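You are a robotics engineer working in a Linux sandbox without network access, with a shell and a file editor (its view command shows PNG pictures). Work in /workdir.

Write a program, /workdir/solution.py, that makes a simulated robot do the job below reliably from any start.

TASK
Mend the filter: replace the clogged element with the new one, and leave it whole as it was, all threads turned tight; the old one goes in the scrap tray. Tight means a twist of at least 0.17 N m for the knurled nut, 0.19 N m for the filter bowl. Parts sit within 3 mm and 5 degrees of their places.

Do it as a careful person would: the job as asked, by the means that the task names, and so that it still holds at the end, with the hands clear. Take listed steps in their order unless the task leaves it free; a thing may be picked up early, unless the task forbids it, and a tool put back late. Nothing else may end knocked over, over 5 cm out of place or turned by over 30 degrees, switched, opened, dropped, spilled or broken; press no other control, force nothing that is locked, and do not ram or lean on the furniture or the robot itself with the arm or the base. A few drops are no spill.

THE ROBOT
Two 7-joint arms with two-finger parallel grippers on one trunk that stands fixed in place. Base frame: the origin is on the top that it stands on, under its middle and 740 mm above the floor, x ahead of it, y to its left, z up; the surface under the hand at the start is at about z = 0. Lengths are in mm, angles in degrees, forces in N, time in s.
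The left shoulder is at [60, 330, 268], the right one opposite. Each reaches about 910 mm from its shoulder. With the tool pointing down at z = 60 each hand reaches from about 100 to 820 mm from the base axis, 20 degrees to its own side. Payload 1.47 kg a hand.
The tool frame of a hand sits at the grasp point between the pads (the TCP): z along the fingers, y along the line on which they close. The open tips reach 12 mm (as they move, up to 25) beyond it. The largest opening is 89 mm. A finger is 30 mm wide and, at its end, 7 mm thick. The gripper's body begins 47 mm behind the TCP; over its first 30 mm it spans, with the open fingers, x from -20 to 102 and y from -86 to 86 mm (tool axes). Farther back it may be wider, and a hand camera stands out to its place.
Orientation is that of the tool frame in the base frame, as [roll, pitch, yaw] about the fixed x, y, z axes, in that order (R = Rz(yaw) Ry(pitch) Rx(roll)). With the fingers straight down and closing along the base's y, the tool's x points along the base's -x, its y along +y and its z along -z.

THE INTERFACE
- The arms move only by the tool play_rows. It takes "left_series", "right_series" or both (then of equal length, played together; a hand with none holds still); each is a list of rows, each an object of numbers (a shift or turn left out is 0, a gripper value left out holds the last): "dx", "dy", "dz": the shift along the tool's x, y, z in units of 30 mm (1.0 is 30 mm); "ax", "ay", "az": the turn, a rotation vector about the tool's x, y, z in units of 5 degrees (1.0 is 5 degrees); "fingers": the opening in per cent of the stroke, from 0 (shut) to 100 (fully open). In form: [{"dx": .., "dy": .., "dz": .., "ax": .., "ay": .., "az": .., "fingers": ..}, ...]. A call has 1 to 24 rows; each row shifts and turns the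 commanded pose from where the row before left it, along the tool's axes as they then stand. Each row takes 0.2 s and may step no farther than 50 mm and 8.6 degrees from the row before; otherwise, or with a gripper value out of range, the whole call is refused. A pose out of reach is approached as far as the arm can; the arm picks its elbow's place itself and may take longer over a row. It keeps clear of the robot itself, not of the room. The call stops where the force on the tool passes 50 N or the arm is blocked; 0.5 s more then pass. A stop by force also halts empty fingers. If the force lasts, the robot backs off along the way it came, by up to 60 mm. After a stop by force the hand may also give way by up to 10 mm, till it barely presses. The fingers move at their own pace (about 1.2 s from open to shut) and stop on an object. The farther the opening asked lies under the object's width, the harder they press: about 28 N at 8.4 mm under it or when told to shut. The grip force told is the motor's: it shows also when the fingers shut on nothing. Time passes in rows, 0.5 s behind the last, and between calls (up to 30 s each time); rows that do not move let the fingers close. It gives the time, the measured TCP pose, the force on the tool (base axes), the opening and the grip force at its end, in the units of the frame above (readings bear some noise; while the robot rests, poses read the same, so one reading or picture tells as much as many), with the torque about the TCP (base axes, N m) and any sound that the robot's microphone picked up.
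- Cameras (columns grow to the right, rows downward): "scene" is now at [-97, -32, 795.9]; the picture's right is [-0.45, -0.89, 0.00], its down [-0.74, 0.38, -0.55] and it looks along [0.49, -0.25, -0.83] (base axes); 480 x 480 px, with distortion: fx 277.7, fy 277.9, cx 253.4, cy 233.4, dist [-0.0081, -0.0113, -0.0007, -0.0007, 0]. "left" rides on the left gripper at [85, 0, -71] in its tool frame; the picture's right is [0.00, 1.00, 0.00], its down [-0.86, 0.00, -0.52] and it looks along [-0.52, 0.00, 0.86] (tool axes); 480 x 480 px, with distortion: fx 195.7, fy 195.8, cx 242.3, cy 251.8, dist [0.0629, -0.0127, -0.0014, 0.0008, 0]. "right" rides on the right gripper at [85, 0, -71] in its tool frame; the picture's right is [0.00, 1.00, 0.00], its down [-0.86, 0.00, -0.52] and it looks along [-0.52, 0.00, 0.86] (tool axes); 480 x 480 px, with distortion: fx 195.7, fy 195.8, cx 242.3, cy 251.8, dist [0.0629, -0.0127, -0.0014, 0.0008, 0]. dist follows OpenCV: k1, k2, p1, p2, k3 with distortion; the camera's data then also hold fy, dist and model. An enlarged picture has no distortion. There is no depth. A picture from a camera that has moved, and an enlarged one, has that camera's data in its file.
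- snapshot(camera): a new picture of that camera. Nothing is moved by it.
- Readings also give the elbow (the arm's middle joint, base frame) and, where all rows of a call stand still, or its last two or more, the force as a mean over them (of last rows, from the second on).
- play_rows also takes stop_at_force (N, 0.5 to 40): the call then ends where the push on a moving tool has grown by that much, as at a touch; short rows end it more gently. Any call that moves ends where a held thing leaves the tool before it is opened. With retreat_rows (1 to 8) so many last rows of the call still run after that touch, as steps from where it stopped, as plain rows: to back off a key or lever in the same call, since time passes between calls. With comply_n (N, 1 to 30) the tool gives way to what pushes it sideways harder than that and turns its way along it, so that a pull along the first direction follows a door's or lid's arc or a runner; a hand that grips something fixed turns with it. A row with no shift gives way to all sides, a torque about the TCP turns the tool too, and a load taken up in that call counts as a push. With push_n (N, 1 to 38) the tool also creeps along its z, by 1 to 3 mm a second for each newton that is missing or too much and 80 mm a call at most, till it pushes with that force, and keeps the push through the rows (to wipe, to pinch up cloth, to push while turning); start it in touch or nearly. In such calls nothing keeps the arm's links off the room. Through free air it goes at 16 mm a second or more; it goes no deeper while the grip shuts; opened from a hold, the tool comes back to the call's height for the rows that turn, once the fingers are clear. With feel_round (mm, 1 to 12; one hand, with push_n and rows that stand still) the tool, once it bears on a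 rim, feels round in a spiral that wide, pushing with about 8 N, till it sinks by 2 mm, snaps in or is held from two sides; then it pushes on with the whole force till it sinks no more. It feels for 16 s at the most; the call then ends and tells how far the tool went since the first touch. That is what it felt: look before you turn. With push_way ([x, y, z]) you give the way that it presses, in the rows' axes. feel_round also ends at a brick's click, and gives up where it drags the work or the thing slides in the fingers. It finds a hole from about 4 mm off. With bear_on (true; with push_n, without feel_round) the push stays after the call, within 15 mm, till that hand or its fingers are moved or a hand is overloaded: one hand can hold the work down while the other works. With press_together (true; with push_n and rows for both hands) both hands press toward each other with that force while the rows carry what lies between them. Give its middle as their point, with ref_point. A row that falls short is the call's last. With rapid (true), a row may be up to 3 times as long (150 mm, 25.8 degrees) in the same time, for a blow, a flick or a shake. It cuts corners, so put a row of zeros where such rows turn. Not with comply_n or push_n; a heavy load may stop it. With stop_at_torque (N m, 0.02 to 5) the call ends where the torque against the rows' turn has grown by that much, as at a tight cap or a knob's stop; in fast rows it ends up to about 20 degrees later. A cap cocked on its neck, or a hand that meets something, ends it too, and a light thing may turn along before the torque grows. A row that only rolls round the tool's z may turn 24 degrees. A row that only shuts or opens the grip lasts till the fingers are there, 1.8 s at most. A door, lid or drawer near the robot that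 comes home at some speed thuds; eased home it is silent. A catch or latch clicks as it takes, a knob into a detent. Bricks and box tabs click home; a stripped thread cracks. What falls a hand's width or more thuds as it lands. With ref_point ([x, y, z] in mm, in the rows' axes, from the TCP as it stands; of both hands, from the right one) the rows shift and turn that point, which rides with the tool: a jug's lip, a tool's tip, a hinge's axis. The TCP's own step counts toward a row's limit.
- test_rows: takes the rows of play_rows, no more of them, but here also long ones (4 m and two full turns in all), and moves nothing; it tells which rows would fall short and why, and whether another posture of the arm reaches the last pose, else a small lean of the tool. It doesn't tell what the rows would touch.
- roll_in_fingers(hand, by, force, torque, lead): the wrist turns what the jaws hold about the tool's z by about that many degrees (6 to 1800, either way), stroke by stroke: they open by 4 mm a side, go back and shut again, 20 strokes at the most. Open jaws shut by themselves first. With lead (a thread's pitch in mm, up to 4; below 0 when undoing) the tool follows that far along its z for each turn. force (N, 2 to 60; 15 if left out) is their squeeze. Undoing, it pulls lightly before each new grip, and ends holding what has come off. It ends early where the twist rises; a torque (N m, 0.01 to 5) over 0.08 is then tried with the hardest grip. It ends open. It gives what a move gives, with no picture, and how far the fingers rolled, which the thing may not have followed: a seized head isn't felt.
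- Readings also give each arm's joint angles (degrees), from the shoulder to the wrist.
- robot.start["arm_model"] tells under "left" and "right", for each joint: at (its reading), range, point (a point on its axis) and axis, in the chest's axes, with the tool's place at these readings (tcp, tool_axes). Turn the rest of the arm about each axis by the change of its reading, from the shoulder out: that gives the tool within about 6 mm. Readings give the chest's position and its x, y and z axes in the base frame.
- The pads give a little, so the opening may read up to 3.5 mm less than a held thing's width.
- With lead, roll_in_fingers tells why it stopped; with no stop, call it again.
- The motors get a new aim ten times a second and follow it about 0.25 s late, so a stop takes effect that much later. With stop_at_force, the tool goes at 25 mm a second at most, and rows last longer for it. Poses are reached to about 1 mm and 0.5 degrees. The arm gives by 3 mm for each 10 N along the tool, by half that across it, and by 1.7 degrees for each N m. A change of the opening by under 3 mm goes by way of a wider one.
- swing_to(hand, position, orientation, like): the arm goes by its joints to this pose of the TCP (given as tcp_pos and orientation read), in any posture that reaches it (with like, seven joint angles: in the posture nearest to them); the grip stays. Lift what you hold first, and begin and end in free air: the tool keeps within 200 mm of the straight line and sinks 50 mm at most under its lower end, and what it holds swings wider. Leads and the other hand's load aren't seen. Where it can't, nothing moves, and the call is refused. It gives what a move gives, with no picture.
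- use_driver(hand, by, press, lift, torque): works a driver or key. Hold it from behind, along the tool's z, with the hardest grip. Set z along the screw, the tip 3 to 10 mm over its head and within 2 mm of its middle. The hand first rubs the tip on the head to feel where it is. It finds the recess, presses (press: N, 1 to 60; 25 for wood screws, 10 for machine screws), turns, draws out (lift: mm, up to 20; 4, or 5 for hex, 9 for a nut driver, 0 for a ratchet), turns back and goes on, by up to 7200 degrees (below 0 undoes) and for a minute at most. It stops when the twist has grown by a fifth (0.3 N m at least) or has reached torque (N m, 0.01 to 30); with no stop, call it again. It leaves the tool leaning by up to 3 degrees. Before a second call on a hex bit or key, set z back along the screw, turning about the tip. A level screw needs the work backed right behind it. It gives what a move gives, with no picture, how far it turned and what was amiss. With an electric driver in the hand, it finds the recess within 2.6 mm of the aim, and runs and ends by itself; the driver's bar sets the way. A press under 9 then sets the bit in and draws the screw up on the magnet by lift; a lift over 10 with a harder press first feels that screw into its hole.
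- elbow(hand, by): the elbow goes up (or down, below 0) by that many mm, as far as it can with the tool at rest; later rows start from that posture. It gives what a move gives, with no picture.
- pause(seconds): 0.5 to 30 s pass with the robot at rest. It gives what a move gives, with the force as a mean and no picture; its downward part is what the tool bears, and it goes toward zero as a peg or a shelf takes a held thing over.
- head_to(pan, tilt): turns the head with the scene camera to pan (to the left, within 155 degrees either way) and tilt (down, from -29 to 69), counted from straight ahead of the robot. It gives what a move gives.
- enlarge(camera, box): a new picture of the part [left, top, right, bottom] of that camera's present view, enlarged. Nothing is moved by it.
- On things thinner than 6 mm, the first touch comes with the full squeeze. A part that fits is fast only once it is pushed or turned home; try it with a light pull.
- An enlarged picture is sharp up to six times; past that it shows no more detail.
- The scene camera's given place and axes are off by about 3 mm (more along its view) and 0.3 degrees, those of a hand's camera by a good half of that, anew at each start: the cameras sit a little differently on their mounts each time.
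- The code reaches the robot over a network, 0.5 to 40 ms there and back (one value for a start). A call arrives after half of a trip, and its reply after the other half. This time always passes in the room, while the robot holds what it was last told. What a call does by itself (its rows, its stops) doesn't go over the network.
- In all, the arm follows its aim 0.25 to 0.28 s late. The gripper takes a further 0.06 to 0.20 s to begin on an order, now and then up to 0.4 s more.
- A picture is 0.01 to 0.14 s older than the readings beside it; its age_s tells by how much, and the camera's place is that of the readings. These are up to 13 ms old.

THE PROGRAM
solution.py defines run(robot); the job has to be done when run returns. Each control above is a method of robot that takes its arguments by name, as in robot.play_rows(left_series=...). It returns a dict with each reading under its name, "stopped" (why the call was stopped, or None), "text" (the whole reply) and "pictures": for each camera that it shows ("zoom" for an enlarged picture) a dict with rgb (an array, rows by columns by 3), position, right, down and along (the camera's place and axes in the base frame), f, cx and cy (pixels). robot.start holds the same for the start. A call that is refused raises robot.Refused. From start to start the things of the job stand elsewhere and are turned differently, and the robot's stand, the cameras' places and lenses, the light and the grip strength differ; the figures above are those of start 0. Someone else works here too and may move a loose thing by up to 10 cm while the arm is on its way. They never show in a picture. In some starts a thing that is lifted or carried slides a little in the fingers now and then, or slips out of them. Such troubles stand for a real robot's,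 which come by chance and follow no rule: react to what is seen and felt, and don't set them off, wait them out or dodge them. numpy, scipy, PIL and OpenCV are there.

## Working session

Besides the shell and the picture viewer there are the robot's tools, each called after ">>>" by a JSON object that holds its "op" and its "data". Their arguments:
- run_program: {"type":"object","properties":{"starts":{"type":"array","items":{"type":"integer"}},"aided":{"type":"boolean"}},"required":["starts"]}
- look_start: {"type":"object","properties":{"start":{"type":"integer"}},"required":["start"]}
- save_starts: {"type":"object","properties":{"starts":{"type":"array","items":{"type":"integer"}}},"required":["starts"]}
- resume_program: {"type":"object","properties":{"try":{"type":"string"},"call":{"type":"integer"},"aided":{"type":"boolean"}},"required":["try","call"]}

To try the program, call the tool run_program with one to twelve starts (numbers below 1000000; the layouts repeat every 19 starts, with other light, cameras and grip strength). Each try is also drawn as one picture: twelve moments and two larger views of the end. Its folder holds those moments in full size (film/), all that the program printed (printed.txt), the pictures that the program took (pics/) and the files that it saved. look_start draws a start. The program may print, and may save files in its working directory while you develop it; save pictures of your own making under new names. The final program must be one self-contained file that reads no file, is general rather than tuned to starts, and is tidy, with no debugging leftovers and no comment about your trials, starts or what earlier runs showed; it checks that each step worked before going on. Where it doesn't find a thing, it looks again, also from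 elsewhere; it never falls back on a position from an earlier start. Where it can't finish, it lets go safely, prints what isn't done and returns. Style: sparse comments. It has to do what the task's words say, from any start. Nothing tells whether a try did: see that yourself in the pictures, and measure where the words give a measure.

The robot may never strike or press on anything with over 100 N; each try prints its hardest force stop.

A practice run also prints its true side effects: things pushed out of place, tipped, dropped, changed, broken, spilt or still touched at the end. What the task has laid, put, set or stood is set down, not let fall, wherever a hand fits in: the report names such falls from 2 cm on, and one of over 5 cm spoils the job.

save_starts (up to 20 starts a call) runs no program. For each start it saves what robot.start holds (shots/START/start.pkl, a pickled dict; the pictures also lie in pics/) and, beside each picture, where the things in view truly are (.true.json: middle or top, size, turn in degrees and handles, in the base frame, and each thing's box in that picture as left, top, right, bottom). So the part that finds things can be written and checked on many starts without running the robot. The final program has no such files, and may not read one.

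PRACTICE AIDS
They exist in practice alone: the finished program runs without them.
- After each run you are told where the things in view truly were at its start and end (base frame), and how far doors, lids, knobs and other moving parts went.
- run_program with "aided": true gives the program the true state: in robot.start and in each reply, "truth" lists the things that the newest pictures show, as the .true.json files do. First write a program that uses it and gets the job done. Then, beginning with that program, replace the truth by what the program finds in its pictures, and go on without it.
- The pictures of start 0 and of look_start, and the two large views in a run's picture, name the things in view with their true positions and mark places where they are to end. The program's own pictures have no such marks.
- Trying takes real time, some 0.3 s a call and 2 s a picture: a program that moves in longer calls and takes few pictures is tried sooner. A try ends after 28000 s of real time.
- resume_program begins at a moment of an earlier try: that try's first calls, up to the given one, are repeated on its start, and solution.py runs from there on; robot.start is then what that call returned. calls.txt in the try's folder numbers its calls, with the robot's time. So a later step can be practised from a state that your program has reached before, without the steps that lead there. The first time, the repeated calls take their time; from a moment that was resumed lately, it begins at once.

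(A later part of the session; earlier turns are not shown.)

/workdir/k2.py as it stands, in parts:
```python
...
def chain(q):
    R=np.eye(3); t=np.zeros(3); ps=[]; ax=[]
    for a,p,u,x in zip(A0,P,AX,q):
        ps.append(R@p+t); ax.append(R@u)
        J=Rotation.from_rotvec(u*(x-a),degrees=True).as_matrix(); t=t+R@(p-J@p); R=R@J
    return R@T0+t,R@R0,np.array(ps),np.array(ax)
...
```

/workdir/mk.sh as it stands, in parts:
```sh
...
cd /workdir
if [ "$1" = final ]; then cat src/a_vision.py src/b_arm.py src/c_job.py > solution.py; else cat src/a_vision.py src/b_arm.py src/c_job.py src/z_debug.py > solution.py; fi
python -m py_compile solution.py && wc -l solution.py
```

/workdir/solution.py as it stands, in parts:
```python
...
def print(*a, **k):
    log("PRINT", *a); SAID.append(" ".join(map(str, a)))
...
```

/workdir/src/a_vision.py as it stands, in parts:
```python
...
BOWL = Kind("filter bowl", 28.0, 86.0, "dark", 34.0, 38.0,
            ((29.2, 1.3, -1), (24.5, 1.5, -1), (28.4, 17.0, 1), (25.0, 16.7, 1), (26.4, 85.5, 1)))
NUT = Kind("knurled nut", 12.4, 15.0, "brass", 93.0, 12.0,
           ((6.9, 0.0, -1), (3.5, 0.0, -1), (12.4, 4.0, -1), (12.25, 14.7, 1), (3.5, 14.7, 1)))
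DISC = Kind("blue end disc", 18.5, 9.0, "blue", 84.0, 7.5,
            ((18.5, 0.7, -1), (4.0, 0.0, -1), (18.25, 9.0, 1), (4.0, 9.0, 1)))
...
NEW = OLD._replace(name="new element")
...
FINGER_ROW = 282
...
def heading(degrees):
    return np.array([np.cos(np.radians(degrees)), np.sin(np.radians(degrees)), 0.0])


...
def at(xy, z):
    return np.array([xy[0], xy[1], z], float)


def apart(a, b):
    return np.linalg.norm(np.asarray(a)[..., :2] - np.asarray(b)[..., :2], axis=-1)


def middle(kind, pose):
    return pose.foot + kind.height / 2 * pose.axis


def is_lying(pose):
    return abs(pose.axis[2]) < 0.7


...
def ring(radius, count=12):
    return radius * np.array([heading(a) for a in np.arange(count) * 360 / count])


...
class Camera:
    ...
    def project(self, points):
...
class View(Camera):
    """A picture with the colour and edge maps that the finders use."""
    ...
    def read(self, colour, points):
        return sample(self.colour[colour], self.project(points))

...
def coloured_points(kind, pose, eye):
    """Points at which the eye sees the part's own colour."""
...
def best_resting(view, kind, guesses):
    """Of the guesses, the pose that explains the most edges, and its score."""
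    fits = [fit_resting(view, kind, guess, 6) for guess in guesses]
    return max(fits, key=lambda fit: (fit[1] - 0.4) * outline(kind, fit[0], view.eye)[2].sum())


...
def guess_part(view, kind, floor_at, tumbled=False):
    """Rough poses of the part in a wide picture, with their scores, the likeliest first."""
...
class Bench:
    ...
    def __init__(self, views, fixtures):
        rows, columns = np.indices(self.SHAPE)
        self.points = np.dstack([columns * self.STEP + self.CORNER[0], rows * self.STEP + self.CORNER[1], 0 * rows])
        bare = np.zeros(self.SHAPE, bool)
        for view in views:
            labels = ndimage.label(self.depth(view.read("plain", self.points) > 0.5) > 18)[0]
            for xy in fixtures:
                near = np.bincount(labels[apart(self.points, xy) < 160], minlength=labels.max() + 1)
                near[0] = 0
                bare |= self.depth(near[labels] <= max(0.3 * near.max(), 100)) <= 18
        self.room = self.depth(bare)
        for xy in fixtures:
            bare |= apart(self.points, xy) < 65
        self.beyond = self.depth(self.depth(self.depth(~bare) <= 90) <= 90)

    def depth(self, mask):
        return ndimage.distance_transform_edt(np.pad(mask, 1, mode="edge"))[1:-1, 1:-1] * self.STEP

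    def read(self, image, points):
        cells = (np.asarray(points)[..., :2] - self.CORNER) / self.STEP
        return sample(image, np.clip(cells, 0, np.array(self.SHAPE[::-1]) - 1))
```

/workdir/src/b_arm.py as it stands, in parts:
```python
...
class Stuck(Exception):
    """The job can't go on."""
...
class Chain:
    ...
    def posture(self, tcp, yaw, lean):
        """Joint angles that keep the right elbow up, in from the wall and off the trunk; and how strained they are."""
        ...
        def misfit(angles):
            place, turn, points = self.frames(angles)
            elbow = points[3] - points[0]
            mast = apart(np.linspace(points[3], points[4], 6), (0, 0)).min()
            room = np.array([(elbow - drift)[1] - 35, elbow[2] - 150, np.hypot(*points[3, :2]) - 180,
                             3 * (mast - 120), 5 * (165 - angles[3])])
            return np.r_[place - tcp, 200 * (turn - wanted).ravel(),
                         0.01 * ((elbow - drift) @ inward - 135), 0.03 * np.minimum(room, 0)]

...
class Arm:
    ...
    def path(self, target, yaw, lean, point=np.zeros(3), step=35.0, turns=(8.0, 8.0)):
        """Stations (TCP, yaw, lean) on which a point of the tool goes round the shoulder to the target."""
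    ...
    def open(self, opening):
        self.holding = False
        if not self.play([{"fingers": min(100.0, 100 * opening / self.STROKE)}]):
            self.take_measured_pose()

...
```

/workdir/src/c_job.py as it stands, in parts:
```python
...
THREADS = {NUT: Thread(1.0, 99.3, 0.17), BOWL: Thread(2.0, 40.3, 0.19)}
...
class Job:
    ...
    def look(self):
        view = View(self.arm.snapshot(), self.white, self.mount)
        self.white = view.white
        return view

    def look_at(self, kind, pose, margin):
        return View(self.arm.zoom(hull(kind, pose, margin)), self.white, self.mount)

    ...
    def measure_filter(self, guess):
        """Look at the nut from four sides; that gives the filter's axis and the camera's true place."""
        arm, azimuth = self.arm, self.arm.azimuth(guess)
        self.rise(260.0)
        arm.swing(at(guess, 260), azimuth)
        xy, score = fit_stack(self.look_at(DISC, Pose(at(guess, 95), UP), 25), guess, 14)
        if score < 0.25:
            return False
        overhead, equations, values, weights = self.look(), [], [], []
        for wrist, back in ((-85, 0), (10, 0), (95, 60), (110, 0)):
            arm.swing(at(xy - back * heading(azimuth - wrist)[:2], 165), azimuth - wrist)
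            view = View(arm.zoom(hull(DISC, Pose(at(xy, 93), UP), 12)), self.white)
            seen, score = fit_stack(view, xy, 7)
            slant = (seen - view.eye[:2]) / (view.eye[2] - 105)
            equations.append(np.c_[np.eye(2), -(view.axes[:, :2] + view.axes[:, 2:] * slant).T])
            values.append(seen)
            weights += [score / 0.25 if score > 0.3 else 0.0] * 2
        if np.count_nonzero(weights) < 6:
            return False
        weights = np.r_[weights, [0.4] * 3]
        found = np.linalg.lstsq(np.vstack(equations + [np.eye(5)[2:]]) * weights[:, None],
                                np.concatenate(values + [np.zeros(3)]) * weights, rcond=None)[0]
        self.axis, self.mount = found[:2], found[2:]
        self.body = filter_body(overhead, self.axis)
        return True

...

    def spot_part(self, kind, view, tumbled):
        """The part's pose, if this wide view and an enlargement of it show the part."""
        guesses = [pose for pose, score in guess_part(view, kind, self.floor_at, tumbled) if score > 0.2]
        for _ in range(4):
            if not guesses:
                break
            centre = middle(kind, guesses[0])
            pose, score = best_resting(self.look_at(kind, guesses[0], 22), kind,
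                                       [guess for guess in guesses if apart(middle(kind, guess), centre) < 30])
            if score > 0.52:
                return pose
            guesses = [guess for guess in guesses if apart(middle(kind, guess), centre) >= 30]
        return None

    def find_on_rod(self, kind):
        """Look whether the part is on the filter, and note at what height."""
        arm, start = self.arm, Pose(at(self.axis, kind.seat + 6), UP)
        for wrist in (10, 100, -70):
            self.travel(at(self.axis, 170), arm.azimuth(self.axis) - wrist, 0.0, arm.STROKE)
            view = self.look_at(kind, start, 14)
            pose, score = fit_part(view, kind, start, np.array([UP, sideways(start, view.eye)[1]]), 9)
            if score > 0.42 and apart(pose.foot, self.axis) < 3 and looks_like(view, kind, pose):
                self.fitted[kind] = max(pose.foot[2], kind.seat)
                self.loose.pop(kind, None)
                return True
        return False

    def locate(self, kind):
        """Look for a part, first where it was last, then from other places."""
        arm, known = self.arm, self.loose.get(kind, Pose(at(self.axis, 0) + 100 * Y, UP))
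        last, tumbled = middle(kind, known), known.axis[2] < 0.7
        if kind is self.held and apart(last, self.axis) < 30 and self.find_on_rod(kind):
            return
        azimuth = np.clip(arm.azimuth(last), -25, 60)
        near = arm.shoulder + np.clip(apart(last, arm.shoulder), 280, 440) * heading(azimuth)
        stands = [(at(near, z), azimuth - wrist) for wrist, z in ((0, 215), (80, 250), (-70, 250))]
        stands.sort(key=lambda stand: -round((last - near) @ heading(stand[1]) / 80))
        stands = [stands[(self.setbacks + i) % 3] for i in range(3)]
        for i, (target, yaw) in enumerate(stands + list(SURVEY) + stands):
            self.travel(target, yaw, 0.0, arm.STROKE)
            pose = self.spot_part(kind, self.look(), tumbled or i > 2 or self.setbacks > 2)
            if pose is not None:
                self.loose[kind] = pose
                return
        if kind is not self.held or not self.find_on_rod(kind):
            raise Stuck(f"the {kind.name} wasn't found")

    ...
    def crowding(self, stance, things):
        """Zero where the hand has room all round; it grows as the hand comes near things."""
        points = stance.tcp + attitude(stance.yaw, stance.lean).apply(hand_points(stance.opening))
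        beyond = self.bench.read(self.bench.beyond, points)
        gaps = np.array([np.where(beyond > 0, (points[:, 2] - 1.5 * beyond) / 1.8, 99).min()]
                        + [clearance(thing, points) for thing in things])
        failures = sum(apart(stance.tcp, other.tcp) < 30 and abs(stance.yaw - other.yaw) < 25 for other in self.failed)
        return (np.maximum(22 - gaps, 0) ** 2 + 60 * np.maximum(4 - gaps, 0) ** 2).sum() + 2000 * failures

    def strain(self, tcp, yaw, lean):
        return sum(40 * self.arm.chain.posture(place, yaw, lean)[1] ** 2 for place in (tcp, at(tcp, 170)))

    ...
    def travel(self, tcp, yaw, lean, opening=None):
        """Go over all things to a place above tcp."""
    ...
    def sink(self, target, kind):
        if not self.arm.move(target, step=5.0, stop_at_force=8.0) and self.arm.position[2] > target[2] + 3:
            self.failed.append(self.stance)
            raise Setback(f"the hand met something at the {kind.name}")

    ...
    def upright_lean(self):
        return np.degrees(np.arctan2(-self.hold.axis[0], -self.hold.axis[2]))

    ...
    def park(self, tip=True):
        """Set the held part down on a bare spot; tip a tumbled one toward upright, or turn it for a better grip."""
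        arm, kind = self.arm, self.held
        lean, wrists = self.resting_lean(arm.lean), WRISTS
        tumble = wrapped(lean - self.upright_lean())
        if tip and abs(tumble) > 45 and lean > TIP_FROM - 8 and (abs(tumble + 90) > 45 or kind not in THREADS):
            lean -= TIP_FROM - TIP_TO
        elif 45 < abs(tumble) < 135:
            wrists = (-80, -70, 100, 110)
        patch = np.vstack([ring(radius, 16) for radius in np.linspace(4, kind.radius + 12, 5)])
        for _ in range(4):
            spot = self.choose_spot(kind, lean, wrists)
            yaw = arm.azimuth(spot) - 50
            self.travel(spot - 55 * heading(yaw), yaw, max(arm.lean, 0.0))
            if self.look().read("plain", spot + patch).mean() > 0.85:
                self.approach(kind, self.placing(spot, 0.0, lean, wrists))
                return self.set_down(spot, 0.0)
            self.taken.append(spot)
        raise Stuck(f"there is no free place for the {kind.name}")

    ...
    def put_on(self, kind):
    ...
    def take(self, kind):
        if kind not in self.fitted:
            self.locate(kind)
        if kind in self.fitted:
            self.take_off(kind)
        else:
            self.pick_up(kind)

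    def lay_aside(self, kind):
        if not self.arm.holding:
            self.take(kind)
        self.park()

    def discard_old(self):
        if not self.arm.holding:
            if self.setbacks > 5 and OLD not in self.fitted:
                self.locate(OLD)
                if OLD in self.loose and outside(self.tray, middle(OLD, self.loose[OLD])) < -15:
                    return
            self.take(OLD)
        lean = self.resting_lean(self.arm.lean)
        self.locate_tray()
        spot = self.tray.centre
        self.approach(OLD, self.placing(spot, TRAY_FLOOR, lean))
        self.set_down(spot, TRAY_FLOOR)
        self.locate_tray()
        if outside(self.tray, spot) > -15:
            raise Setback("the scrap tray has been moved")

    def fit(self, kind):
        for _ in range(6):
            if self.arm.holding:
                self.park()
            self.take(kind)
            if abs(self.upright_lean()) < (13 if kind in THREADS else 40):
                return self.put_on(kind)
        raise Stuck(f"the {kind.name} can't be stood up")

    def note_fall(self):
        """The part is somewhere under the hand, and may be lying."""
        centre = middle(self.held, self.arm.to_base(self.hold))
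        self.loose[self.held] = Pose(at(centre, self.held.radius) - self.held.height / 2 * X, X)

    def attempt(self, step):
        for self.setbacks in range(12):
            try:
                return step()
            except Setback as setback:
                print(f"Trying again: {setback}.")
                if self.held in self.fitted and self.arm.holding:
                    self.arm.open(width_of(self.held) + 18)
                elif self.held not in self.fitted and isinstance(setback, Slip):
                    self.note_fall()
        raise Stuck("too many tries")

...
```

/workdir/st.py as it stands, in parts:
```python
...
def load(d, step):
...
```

View /workdir/pics/m1.png

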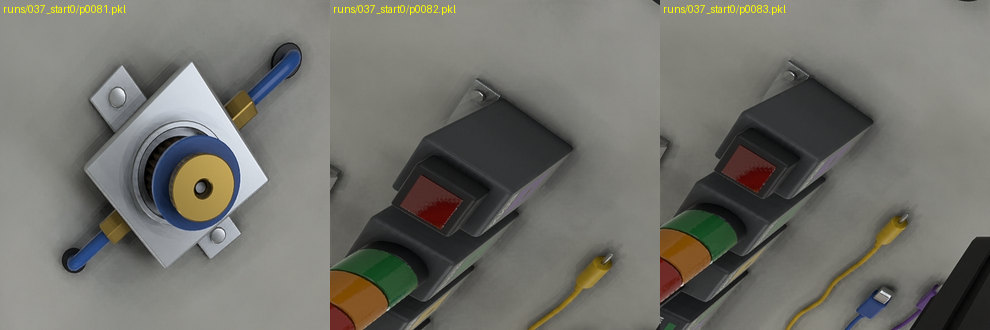

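```bash
cd /workdir && cat > ed.py <<'EOF'
class F:
    def __init__(s, name): s.n = '/workdir/' + name; s.t = open(s.n).read()
    def sub(s, old, new):
        assert s.t.count(old) == 1, (s.t.count(old), old)
        s.t = s.t.replace(old, new); return s
    def between(s, a, b, new):
        i = s.t.index(a); j = s.t.index(b, i); s.t = s.t[:i] + new + s.t[j:]; return s
    def save(s): open(s.n, 'w').write(s.t)
EOF
python - <<'EOF'
import sys; sys.path.insert(0,'/workdir')
from ed import F
v=F('src/a_vision.py')
v.sub('''            return False
    return view.read(kind.colour, own).mean() > 0.25''','''            return False
    if kind is BOWL and is_lying(pose) and view.read("dark", middle(kind, pose) + ring(14) + 15 * pose.axis).mean() > 0.5:
        return False
    return view.read(kind.colour, own).mean() > 0.25''')
v.sub('''        bare = np.zeros(self.SHAPE, bool)
''','''        self.views, bare = views, np.zeros(self.SHAPE, bool)
''')
v.sub('''    def depth(self, mask):''','''    def had(self, kind, pose):
        """Whether something of the part's colour was at that place from the first."""
        views = [view for view in self.views if (abs(view.project(middle(kind, pose)) - view.size / 2) < 235).all()
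                 and view.project(middle(kind, pose))[1] < FINGER_ROW]
        return min((view.read(kind.colour, coloured_points(kind, pose, view.eye)).mean() for view in views),
                   default=0) > 0.2

    def depth(self, mask):''')
v.save()
a=F('src/b_arm.py')
a.sub("3 * (mast - 120), 5 * (165 - angles[3])])","3 * (mast - 120), 5 * (165 - angles[3]), 40 * (169 - angles[3])])")
a.save()
c=F('src/c_job.py')
c.between('    def spot_part(','    def find_on_rod','''    def spot_part(self, kind, view, last, tumbled):
        """The part's pose, if this wide view and an enlargement of it show the part."""
        def is_new_there(pose):
            return kind is NEW and not is_lying(pose) or not self.bench.had(kind, pose)

        guesses = [(pose, score - apart(pose.foot, last) / 2000)
                   for pose, score in guess_part(view, kind, self.floor_at, tumbled) if score > 0.2]
        guesses = list(filter(is_new_there, (pose for pose, _ in sorted(guesses, key=score_of, reverse=True))))
        for _ in range(4):
            if not guesses:
                break
            centre = middle(kind, guesses[0])
            pose, score = best_resting(self.look_at(kind, guesses[0], 22), kind,
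                                       [guess for guess in guesses if apart(middle(kind, guess), centre) < 30])
            if score > 0.52 and is_new_there(pose):
                return pose
            guesses = [guess for guess in guesses if apart(middle(kind, guess), centre) >= 30]
        return None

''')
c.sub("self.spot_part(kind, self.look(), tumbled","self.spot_part(kind, self.look(), last, tumbled")
c.sub("60 * np.maximum(4 - gaps, 0) ** 2","60 * np.clip(4 - gaps, 0, 7) ** 2")
c.sub('''        return sum(40 * self.arm.chain.posture(place, yaw, lean)[1] ** 2 for place in (tcp, at(tcp, 170)))''',
'''        return sum(30 * self.arm.chain.posture(place, yaw, lean)[1] ** 2 for place in np.linspace(tcp, at(tcp, 160), 3))''')
c.sub('''target[2] + 3:
            self.failed.append(self.stance)
''','''target[2] + 3:
''')
c.sub("self.travel(spot - 55 * heading(yaw), yaw, max(arm.lean, 0.0))","self.travel(spot - 55 * heading(yaw), yaw, 0.0)")
c.between('    def lay_aside(','    def discard_old','''    def take_upright(self, kind):
        """Take the part so that it can be stood up; a tumbled one is set down and gripped anew till it is."""
        for _ in range(6):
            if self.arm.holding:
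                self.park()
            self.take(kind)
            if abs(self.upright_lean()) < (13 if kind in THREADS else 35):
                return
        raise Stuck(f"the {kind.name} can't be stood up")

    def lay_aside(self, kind):
        if not self.arm.holding or abs(self.upright_lean()) > 35:
            self.take_upright(kind)
        self.park()

''')
c.between('    def fit(self','    def note_fall','''    def fit(self, kind):
        self.take_upright(kind)
        self.put_on(kind)

''')
c.sub('''                print(f"Trying again: {setback}.")
''','''                print(f"Trying again: {setback}.")
                if self.stance and not isinstance(setback, Slip):
                    self.failed.append(self.stance)
''')
c.save()
EOF
./mk.sh final; awk 'length>120{print FILENAME": "FNR": "length}' solution.py; python st.py 023_start{11,2,1,15}; cat > sp.py <<'EOF'
import sys,pickle,glob,re,numpy as np
from st import *
def views(d):
    fs=sorted(glob.glob(f'runs/{d}/p0*.pkl')); out=[]; w=None
    for f in fs[:2]:
        v=View(list(pickle.load(open(f,'rb'))['pictures'].values())[0],w); w=v.white; out.append(v)
    return out
for d,n,kind in (('037_start0',80,BOWL),('037_start4',215,NUT),('037_start5',402,DISC),('037_start5',407,DISC),('034_start4',212,NUT),('034_start5',215,NUT),('037_start8',275,NUT)):
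    job=load(d,None); job.bench.views=views(d); r=pickle.load(open(f'runs/{d}/p{n:04d}.pkl','rb')); v=View(list(r['pictures'].values())[0],job.white,job.mount)
    g=[(middle(kind,p)[:2].round().tolist(),round(s,2),bool(job.bench.had(kind,p))) for p,s in guess_part(v,kind,job.floor_at,True) if s>0.2]
    print(d,n,[t['centre'] for t in r['truth'] if t['name']==kind.name],'kept',[x[:2] for x in g if not x[2]][:6],'dropped',len([x for x in g if x[2]]))
EOF
python sp.py | sed 's/np.float..//g; s/\.0//g'
```

```text
1286 solution.py
solution.py: 317: 122
023_start11 new [ 175. -203.    0.] 10.3s [(72, 30, 20, 58.0, 168), (79, 40, 20, 58.0, 169), (86, -10, 20, 58.0, 168)]
023_start2 new [  90. -163.    0.] 2.5s [(132, 60, 30, 58.0, 166), (150, 70, 30, 58.0, 168), (187, 50, 30, 58.0, 164)]
023_start1 new [ 114. -224.    0.] 2.1s [(334, 20, 30, 58.0, 169), (353, 30, 30, 58.0, 169), (559, 10, 30, 58.0, 169)]
023_start15 new [ 222. -244.    0.] 10.3s [(213, 60, 20, 58.0, 169), (217, 60, 30, 58.0, 163), (286, -70, 30, 58.0, 169)]
037_start0 80 [[145, 30, 29]] kept [([336, -195], (0.51)), ([465, 157], (0.46)), ([457, 146], (0.46)), ([475, 204], (0.4)), ([454, 133], (0.37)), ([457, 136], (0.36))] dropped 15
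037_start4 215 [[221, -125, 8]] kept [([225, -124], (0.7)), ([225, -124], (0.66)), ([228, -124], (0.58)), ([225, -124], (0.56)), ([230, -124], (0.53)), ([230, -124], (0.53))] dropped 9
037_start5 402 [[-893, 177, -721]] kept [([290, -93], (0.27)), ([290, -93], (0.25))] dropped 2
037_start5 407 [[-893, 177, -721]] kept [([281, -92], (0.55)), ([285, -92], (0.5)), ([281, -220], (0.26)), ([281, -228], (0.23))] dropped 0
034_start4 212 [[384, -166, 8]] kept [([385, -164], (0.9)), ([383, -164], (0.68)), ([387, -162], (0.51)), ([391, -168], (0.47)), ([385, -160], (0.46)), ([391, -166], (0.42))] dropped 10
034_start5 215 [[252, -87, 8]] kept [([251, -88], (0.78)), ([318, 268], (0.72)), ([318, 274], (0.71)), ([277, -112], (0.71)), ([251, -86], (0.7)), ([288, -110], (0.7))] dropped 3
037_start8 275 [[330, -43, 8]] kept [([328, -41], (0.86)), ([330, -41], (0.73)), ([321, -48], (0.52)), ([333, -32], (0.41)), ([323, -37], (0.38)), ([326, -48], (0.38))] dropped 0
```

```bash
cd /workdir && ls && wc -l src/* && cat src/a_vision.py
```

```text
__pycache__
cam.py
dr.py
dv.py
e1.py
e2.py
e3.py
ed.py
el.py
exp.py
holds.py
hv.py
k2.py
k3.py
k4.py
k5.py
k6.py
k7.py
kin.py
lg.py
lib0.py
mk.sh
mont.py
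ortho.py
pics
pleats.pkl
pm.py
post.py
resume_head.py
rs.sh
runs
ser.py
shots
shots_of.py
sk.py
sl.sh
solution.py
solution_015.py
sp.py
src
src_015
src_034
st.py
start0
t1.py
t10.py
t11.py
t2.py
t3.py
t4.py
t5.py
t6.py
t7.py
t8.py
t9.py
tq.py
truths.py
turns.py
  427 src/a_vision.py
  248 src/b_arm.py
  611 src/c_job.py
   35 src/x_drop.py
   38 src/x_resume.py
   23 src/x_slip.py
   84 src/z_debug.py
 1466 total
"""Replace the element of the filter, with the right arm and the camera on its hand."""
from collections import namedtuple
from functools import lru_cache, partial
from operator import attrgetter

import cv2
import numpy as np
from scipy import ndimage
from scipy.optimize import least_squares
from scipy.spatial.transform import Rotation

X, Y, UP = np.eye(3)
LEVEL = np.array([X, Y])

# seat: height of the part's foot in the whole filter; bite: how far the finger tips reach below its top;
# circles: radius, height and facing (1 up, -1 down) of its round edges.
Kind = namedtuple("Kind", "name radius height colour seat bite circles")
BOWL = Kind("filter bowl", 28.0, 86.0, "dark", 34.0, 38.0,
            ((29.2, 1.3, -1), (24.5, 1.5, -1), (28.4, 17.0, 1), (25.0, 16.7, 1), (26.4, 85.5, 1)))
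NUT = Kind("knurled nut", 12.4, 15.0, "brass", 93.0, 12.0,
           ((6.9, 0.0, -1), (3.5, 0.0, -1), (12.4, 4.0, -1), (12.25, 14.7, 1), (3.5, 14.7, 1)))
DISC = Kind("blue end disc", 18.5, 9.0, "blue", 84.0, 7.5,
            ((18.5, 0.7, -1), (4.0, 0.0, -1), (18.25, 9.0, 1), (4.0, 9.0, 1)))
OLD = Kind("clogged element", 18.0, 50.0, "dark", 34.0, 24.0,
           ((18.0, 0.0, -1), (10.0, 0.0, -1), (18.0, 50.0, 1), (10.0, 50.0, 1)))
NEW = OLD._replace(name="new element")
TRAY_SIZE, TRAY_HEIGHT, TRAY_FLOOR = (120.0, 90.0), 30.0, 4.0
ROD_TOP = 104.0
FINGER_ROW = 282

Pose = namedtuple("Pose", "foot axis")
# An upright box of half that length and width, grown by a radius; with a wall, it is hollow.
Solid = namedtuple("Solid", "centre yaw half radius height wall", defaults=[np.inf])


def unit(v):
    return v / np.linalg.norm(v, axis=-1, keepdims=True)


def heading(degrees):
    return np.array([np.cos(np.radians(degrees)), np.sin(np.radians(degrees)), 0.0])


def bearing(v):
    return np.degrees(np.arctan2(v[1], v[0]))


def at(xy, z):
    return np.array([xy[0], xy[1], z], float)


def apart(a, b):
    return np.linalg.norm(np.asarray(a)[..., :2] - np.asarray(b)[..., :2], axis=-1)


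def middle(kind, pose):
    return pose.foot + kind.height / 2 * pose.axis


def is_lying(pose):
    return abs(pose.axis[2]) < 0.7


def outside(solid, points):
    """How far the points are outside the solid's outline, seen from above; below 0 inside."""
    axes = np.array([heading(solid.yaw), heading(solid.yaw + 90)])[:, :2]
    off = abs((points[..., :2] - solid.centre[:2]) @ axes.T) - solid.half
    return np.linalg.norm(np.maximum(off, 0), axis=-1) + np.minimum(off.max(-1), 0) - solid.radius


def clearance(solid, points):
    distance = outside(solid, points)
    return np.max([distance, -distance - solid.wall, points[:, 2] - solid.height], axis=0).min()


def solid_of(kind, pose):
    if is_lying(pose):
        centre = middle(kind, pose)
        return Solid(centre, bearing(pose.axis), (kind.height / 2, kind.radius), 0, centre[2] + kind.radius)
    return Solid(pose.foot, 0, (0, 0), kind.radius, middle(kind, pose)[2] + kind.height / 2)


def score_of(fit):
    return fit[1]


def ring(radius, count=12):
    return radius * np.array([heading(a) for a in np.arange(count) * 360 / count])


def lattice(span, step):
    ticks = np.arange(-span, span + 0.01, step)
    return np.stack(np.meshgrid(ticks, ticks), -1).reshape(-1, 2)


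def sample(image, uv):
    flat = np.nan_to_num(uv, nan=-9.0).reshape(-1, 2)
    return ndimage.map_coordinates(image, flat.T[::-1], order=1).reshape(uv.shape[:-1])


def ramp(value, low, high):
    return np.clip((value - low) / (high - low), 0, 1)


class Camera:
    """A camera's lens and place; mount corrects the place, in mm along the camera's axes."""

    def __init__(self, picture, mount=np.zeros(3)):
        self.focal = np.array([picture["f"], picture.get("fy", picture["f"])])
        self.centre = np.array([picture["cx"], picture["cy"]])
        self.dist = np.asarray(picture.get("dist", np.zeros(5)), float)
        self.axes = np.array([picture[k] for k in ("right", "down", "along")], float)
        self.eye = np.asarray(picture["position"], float) + mount @ self.axes
        self.size = picture["rgb"].shape[0]

    def project(self, points):
        local = (points - self.eye) @ self.axes.T
        depth = np.where(local[..., 2] > 10, local[..., 2], np.nan)
        x, y = local[..., 0] / depth, local[..., 1] / depth
        k1, k2, p1, p2, k3 = self.dist
        r2 = x * x + y * y
        gain = np.where(r2 < 3.5, 1 + r2 * (k1 + r2 * (k2 + r2 * k3)), np.nan)
        return self.centre + self.focal * np.stack([x * gain + 2 * p1 * x * y + p2 * (r2 + 2 * x * x),
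                                                    y * gain + p1 * (r2 + 2 * y * y) + 2 * p2 * x * y], -1)

    def on_level(self, uv, z):
        """The points at height z that these pixels show."""
        flat = ((np.asarray(uv, float) - self.centre) / self.focal).reshape(-1, 1, 2)
        rays = np.c_[cv2.undistortPoints(flat, np.eye(3), self.dist)[:, 0], np.ones(len(flat))] @ self.axes
        return self.eye + rays * (z - self.eye[2]) / np.minimum(rays[:, 2:], -1e-3)

    def scale(self, point):
        """Pixels for each mm at that point."""
        return self.focal[0] / max((point - self.eye) @ self.axes[2], 10)

    def contour(self, points, tangents):
        uv = self.project(points)
        along = unit(self.project(points + 0.1 * tangents) - uv + 1e-9)
        return uv, np.nan_to_num(along[..., ::-1] * [1, -1])


class View(Camera):
    """A picture with the colour and edge maps that the finders use."""

    def __init__(self, picture, white=None, mount=np.zeros(3)):
        super().__init__(picture, mount)
        rgb = cv2.GaussianBlur(picture["rgb"].astype(np.float32), (0, 0), 0.8) + 4
        self.white = np.median(rgb[:FINGER_ROW].reshape(-1, 3), axis=0) if white is None else white
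        rgb = (rgb / self.white).astype(np.float32)
        rgb /= np.percentile(rgb[:FINGER_ROW].max(2), 70)
        light = rgb.mean(2)
        red, green, blue = np.log(rgb).transpose(2, 0, 1)
        tint = np.maximum(abs(red - green), abs(blue - green))
        self.colour = {
            "warmth": red - blue,
            "blue": ramp(blue - red, 0.25, 0.6) * ramp(green - red, 0.0, 0.15),
            "brass": (ramp(green - blue, 0.15, 0.4) * ramp(red - green, -0.1, 0.0) * ramp(red - green, 0.7, 0.5)
                      * ramp(light, 0.25, 0.4)),
            "red": ramp(red - green, 0.45, 0.7),
            "dark": ramp(light, 0.68, 0.48) * ramp(tint, 0.45, 0.3),
        }
        soft = cv2.GaussianBlur(np.sqrt(rgb), (0, 0), 0.7)
        gx, gy = (cv2.Sobel(soft, cv2.CV_32F, i, 1 - i) / 8 for i in (1, 0))
        self.xx, self.xy, self.yy = (gx * gx).mean(2), (gx * gy).mean(2), (gy * gy).mean(2)
        slope = np.sqrt(self.xx + self.yy)
        grain = max(float(np.percentile(slope, 35)), 0.001)
        self.colour["plain"] = ((slope < 2.5 * grain + 0.005) & (light > 0.5)).astype(float)
        self.colour["plain"][FINGER_ROW:] = 0
        total = self.xx + self.yy + (2.5 * grain + 0.002) ** 2
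        self.cos2, self.sin2 = (self.xx - self.yy) / total, 2 * self.xy / total

    def read(self, colour, points):
        return sample(self.colour[colour], self.project(points))

    def agreement(self, uv, normals):
        """How well the picture's edges run along a contour, from -1 to 1 for each point."""
        nx, ny = normals[..., 0], normals[..., 1]
        return sample(self.cos2, uv) * (nx * nx - ny * ny) + sample(self.sin2, uv) * 2 * nx * ny

    def nearest_edges(self, uv, normals, reach):
        steps = np.arange(-reach, reach + 0.01, 0.25)
        line = uv[:, None] + steps[:, None] * normals[:, None]
        nx, ny = normals.T[:, :, None]
        across = np.sqrt(abs(sample(self.xx, line) * nx * nx + 2 * sample(self.xy, line) * nx * ny
                             + sample(self.yy, line) * ny * ny))
        best = np.argmax(across * (1 - 0.3 * (steps / reach) ** 2), axis=1)
        found = line[np.arange(len(uv)), best]
        weight = np.clip(self.agreement(found, normals), 0, 1) ** 2
        weight[(best == 0) | (best == len(steps) - 1) | np.isnan(found).any(1)] = 0
        return np.nan_to_num(found), weight

    def blobs(self, colour, least=6):
        """The pixels of each patch of that colour ahead of the fingers."""
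        labels, count = ndimage.label(self.colour[colour][:FINGER_ROW] > 0.5)
        patches = (np.argwhere(labels == i + 1)[:, ::-1] for i in range(count))
        return [patch for patch in patches if len(patch) >= least]


def sideways(pose, eye):
    """Unit vectors across the axis: toward the eye, and to its side."""
    to_eye = eye - pose.foot
    toward = unit(to_eye - (to_eye @ pose.axis) * pose.axis + 1e-6)
    return toward, np.cross(pose.axis, toward)


def outline(kind, pose, eye):
    """Points and tangents of the part's edges, and which of them the eye sees."""
    toward, side = sideways(pose, eye)
    level, distance = (eye - pose.foot) @ pose.axis, (eye - pose.foot) @ toward
    graze = np.arccos(np.clip(kind.radius / max(distance, 1e-6), 0, 0.98))
    points, tangents, shown = [], [], []
    for radius, height, facing in kind.circles:
        count = 40 if radius > 5 else 16
        a = ((np.arange(count) + 0.5) / count * 2 - 1)[:, None] * np.pi
        points.append(pose.foot + height * pose.axis + radius * (np.cos(a) * toward + np.sin(a) * side))
        tangents.append(np.cos(a) * side - np.sin(a) * toward)
        shown.append((abs(a[:, 0]) < graze) & (radius > kind.radius - 2) | (facing * (level - height) >= 0))
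    count = int(np.clip(kind.height / 5, 2, 10))
    heights = np.linspace(0.3, 0.85, count)[:, None] * kind.height
    for a in (-graze, graze):
        points.append(pose.foot + heights * pose.axis + kind.radius * (np.cos(a) * toward + np.sin(a) * side))
        tangents.append(np.tile(pose.axis, (count, 1)))
        shown.append(np.full(count, distance > kind.radius))
    return np.vstack(points), np.vstack(tangents), np.concatenate(shown)


def hidden_by(kind, pose, eye, points):
    way = points[:, None] + np.arange(1, 40, 2)[:, None] * unit(eye - points)[:, None] - pose.foot
    level = way @ pose.axis
    off = np.linalg.norm(way - level[..., None] * pose.axis, axis=-1)
    return ((level > 0) & (level < kind.height) & (off < kind.radius + 0.5)).any(1)


def stack_outline(xy, eye):
    """The edges of the nut and the disc in their seats."""
    nut = Pose(at(xy, NUT.seat), UP)
    a, b = outline(NUT, nut, eye), outline(DISC, Pose(at(xy, DISC.seat), UP), eye)
    return np.vstack([a[0], b[0]]), np.vstack([a[1], b[1]]), np.r_[a[2], b[2] & ~hidden_by(NUT, nut, eye, b[0])]


def edge_scores(view, edges, shifts=np.zeros((1, 3))):
    """How well the edges lie on those of the picture, for each shift."""
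    points, tangents, shown = edges
    normals = view.contour(points[shown], tangents[shown])[1]
    return view.agreement(view.project(points[shown] + shifts[:, None]), normals).mean(1)


def fit_edges(view, model, start, spread, reaches=(1.6, 0.9, 0.6)):
    """The values near start for which the edges model(values) fit the picture, and their score."""
    values = start = np.asarray(start, float)
    for reach in reaches:
        points, tangents, shown = model(values)
        uv, normals = view.contour(points, tangents)
        scale = view.scale(points.mean(0))
        found, weight = view.nearest_edges(uv, normals, max(reach * scale, 1.5))
        weight = np.sqrt(weight) * shown / max(0.15 * scale, 0.5)

        def misfit(v):
            off = ((view.project(model(v)[0]) - found) * normals).sum(1)
            return np.r_[np.nan_to_num(off) * weight, (v - start) / spread]

        values = least_squares(misfit, values, loss="cauchy", x_scale=spread, max_nfev=15).x
    return values, float(edge_scores(view, model(values))[0])


def fit_part(view, kind, pose, ways, span, pivot=UP, swing=(0,)):
    """Fit a part that may be shifted along the ways, by span along the first two, and swung about the pivot."""
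    centre = middle(kind, pose)

    def posed(values):
        axis = Rotation.from_rotvec(values[0] * pivot, degrees=True).apply(pose.axis)
        return Pose(centre + values[1:] @ ways - kind.height / 2 * axis, axis)

    steps = lattice(span, max(0.5, 1.3 / view.scale(centre)))
    steps = np.pad(steps, ((0, 0), (0, len(ways) - 2)))
    scores = np.array([edge_scores(view, outline(kind, posed(np.r_[a, 0 * steps[0]]), view.eye), steps @ ways)
                       for a in swing])
    turn, step = np.unravel_index(np.argmax(scores), scores.shape)
    values, score = fit_edges(view, lambda v: outline(kind, posed(v), view.eye),
                              np.r_[swing[turn], steps[step]], np.full(len(ways) + 1, 3.0))
    return posed(values), score


def fit_stack(view, xy, span):
    steps = lattice(span, max(0.5, 1.3 / view.scale(at(xy, NUT.seat))))
    best = np.argmax(edge_scores(view, stack_outline(xy, view.eye), steps @ LEVEL))
    return fit_edges(view, lambda v: stack_outline(v, view.eye), xy[:2] + steps[best], np.array([3.0, 3.0]))


def coloured_points(kind, pose, eye):
    """Points at which the eye sees the part's own colour."""
    toward, side = sideways(pose, eye)
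    steepness = unit(eye - middle(kind, pose)) @ pose.axis
    circle = ring(1)[:, :2] @ np.array([toward, side])
    front = circle[[-2, -1, 0, 1, 2]]
    if kind is BOWL:
        return pose.foot + np.vstack([27 * circle + 12 * pose.axis, 28 * front + 8 * pose.axis])
    low = min(height for radius, height, _ in kind.circles if radius > kind.radius - 2)
    if abs(steepness) < 0.45:
        return pose.foot + np.vstack([kind.radius * front + h * pose.axis for h in (low + 2, kind.height - 2)])
    return pose.foot + 0.76 * kind.radius * circle + (kind.height if steepness > 0 else low) * pose.axis


def looks_like(view, kind, pose):
    """Whether the colours are the part's own; an element shows pleats, brown ones if it is clogged."""
    own = coloured_points(kind, pose, view.eye)
    if kind in (OLD, NEW):
        toward, side = sideways(pose, view.eye)
        front = ring(1, 36)[np.arange(-4, 5), :2] @ np.array([toward, side])
        outside = unit(view.eye - middle(kind, pose)) @ toward > 0.2
        radius, heights = (17, range(10, 41, 5)) if outside else (-10, range(30, 45, 3))
        pleats = pose.foot + np.vstack([radius * front + h * pose.axis for h in heights])
        if (np.median(view.read("warmth", pleats)) - np.median(view.read("warmth", own)) > 0.29) != (kind is OLD):
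            return False
        if is_lying(pose) and view.agreement(*view.contour(pleats, pose.axis)).mean() < 0.2:
            return False
    if kind is BOWL and is_lying(pose) and view.read("dark", middle(kind, pose) + ring(14) + 15 * pose.axis).mean() > 0.5:
        return False
    return view.read(kind.colour, own).mean() > 0.25


def fit_resting(view, kind, pose, span):
    pose, score = fit_part(view, kind, pose, LEVEL, span, UP, range(-9, 10, 3) if is_lying(pose) else (0,))
    return pose, score * looks_like(view, kind, pose)


def best_resting(view, kind, guesses):
    """Of the guesses, the pose that explains the most edges, and its score."""
    fits = [fit_resting(view, kind, guess, 6) for guess in guesses]
    return max(fits, key=lambda fit: (fit[1] - 0.4) * outline(kind, fit[0], view.eye)[2].sum())


def tumbled_poses(kind, centre, floor):
    """A part with its middle over centre, lying every way and upside down where that differs; in groups."""
    sided = kind in (BOWL, NUT)
    lying = [[Pose(at(centre, floor + kind.radius) - kind.height / 2 * heading(a), heading(a))
              for a in range(start, start + 60, 12)] for start in range(0, 360 if sided else 180, 60)]
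    return lying + [[Pose(at(centre, floor + kind.height), -UP)]] * sided


def guess_part(view, kind, floor_at, tumbled=False):
    """Rough poses of the part in a wide picture, with their scores, the likeliest first."""
    def best_shift(pose):
        colour = view.read(kind.colour, coloured_points(kind, pose, view.eye) + steps[:, None]).mean(1)
        likely = np.argsort(-colour)[:150]
        scores = edge_scores(view, outline(kind, pose, view.eye), steps[likely]) * np.minimum(2 * colour[likely], 1)
        return Pose(pose.foot + steps[likely[np.argmax(scores)]], pose.axis), scores.max()

    guesses = []
    for patch in view.blobs(kind.colour):
        centre = view.on_level(patch.mean(0), min(kind.height / 2, 25))[0]
        area = len(patch) / (view.scale(centre) * 2 * kind.radius) ** 2
        floor = floor_at(centre)
        if 0.05 < area < 5 and floor is not None:
            steps = lattice(4 + min(kind.height, 60) * 0.6, max(1.5, 1.5 / view.scale(centre))) @ LEVEL
            groups = [[Pose(at(centre, floor), UP)]] + (tumbled_poses(kind, centre, floor) if tumbled else [])
            guesses += [max(map(best_shift, poses), key=score_of) for poses in groups]
    return sorted(guesses, key=score_of, reverse=True)


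def guess_filter(views):
    """Places where the views show brass over blue over dark at the filter's heights, the likeliest first."""
    places = lattice(400, 3) @ LEVEL + [300, -200, 0]
    places = places[places[:, 0] > 50]
    score = np.zeros(len(places))
    for view in views:
        brass, blue, dark = (view.read(colour, places[:, None] + ring(radius) + z * UP).mean(1) for
                             colour, radius, z in (("brass", 9, 106), ("blue", 17, 89), ("dark", 27, 46)))
        score += np.cbrt((brass + 0.05) * (blue + 0.02) * (dark + 0.05))
    guesses = []
    for _ in range(3):
        guesses.append(places[np.argmax(score), :2])
        score[apart(places, guesses[-1]) < 40] = 0
    return guesses


def filter_body(view, xy):
    """The filter's block, hoses, lugs, neck and rod; the blue hoses show how it is turned."""
    along, across = np.meshgrid(np.r_[-72:-53:3, 54:73:3], np.r_[-4:5:2])
    yaw = max(range(180), key=lambda a: view.read("blue", at(xy, 17) + along[..., None] * heading(a)
                                                  + across[..., None] * heading(a + 90)).mean())
    return [Solid(xy, yaw, *shape) for shape in (((35, 35), 0, 34), ((75, 0), 8, 26), ((11, 58), 0, 9),
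                                                 ((0, 0), 26, 46), ((0, 0), 4, ROD_TOP))]


def find_tray(view):
    """The red tray, if the whole of it shows."""
    for patch in sorted(view.blobs("red", 100), key=len, reverse=True):
        rim = view.on_level(cv2.convexHull(patch.astype(np.int32))[:, 0], TRAY_HEIGHT)
        centre, sides, yaw = cv2.minAreaRect(rim[:, :2].astype(np.float32))
        if np.allclose(sorted(sides, reverse=True), TRAY_SIZE, atol=22):
            return Solid(np.array(centre), yaw + 90 * (sides[0] < sides[1]), np.divide(TRAY_SIZE, 2), 0, TRAY_HEIGHT, 5)
    return None


class Bench:
    """A map of the bare bench. What lies beyond it is taken to rise from its edge."""
    STEP, CORNER, SHAPE = 4.0, np.array([-100.0, -800.0]), (320, 230)

    def __init__(self, views, fixtures):
        rows, columns = np.indices(self.SHAPE)
        self.points = np.dstack([columns * self.STEP + self.CORNER[0], rows * self.STEP + self.CORNER[1], 0 * rows])
        self.views, bare = views, np.zeros(self.SHAPE, bool)
        for view in views:
            labels = ndimage.label(self.depth(view.read("plain", self.points) > 0.5) > 18)[0]
            for xy in fixtures:
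                near = np.bincount(labels[apart(self.points, xy) < 160], minlength=labels.max() + 1)
                near[0] = 0
                bare |= self.depth(near[labels] <= max(0.3 * near.max(), 100)) <= 18
        self.room = self.depth(bare)
        for xy in fixtures:
            bare |= apart(self.points, xy) < 65
        self.beyond = self.depth(self.depth(self.depth(~bare) <= 90) <= 90)

    def had(self, kind, pose):
        """Whether something of the part's colour was at that place from the first."""
        views = [view for view in self.views if (abs(view.project(middle(kind, pose)) - view.size / 2) < 235).all()
                 and view.project(middle(kind, pose))[1] < FINGER_ROW]
        return min((view.read(kind.colour, coloured_points(kind, pose, view.eye)).mean() for view in views),
                   default=0) > 0.2

    def depth(self, mask):
        return ndimage.distance_transform_edt(np.pad(mask, 1, mode="edge"))[1:-1, 1:-1] * self.STEP

    def read(self, image, points):
        cells = (np.asarray(points)[..., :2] - self.CORNER) / self.STEP
        return sample(image, np.clip(cells, 0, np.array(self.SHAPE[::-1]) - 1))
```

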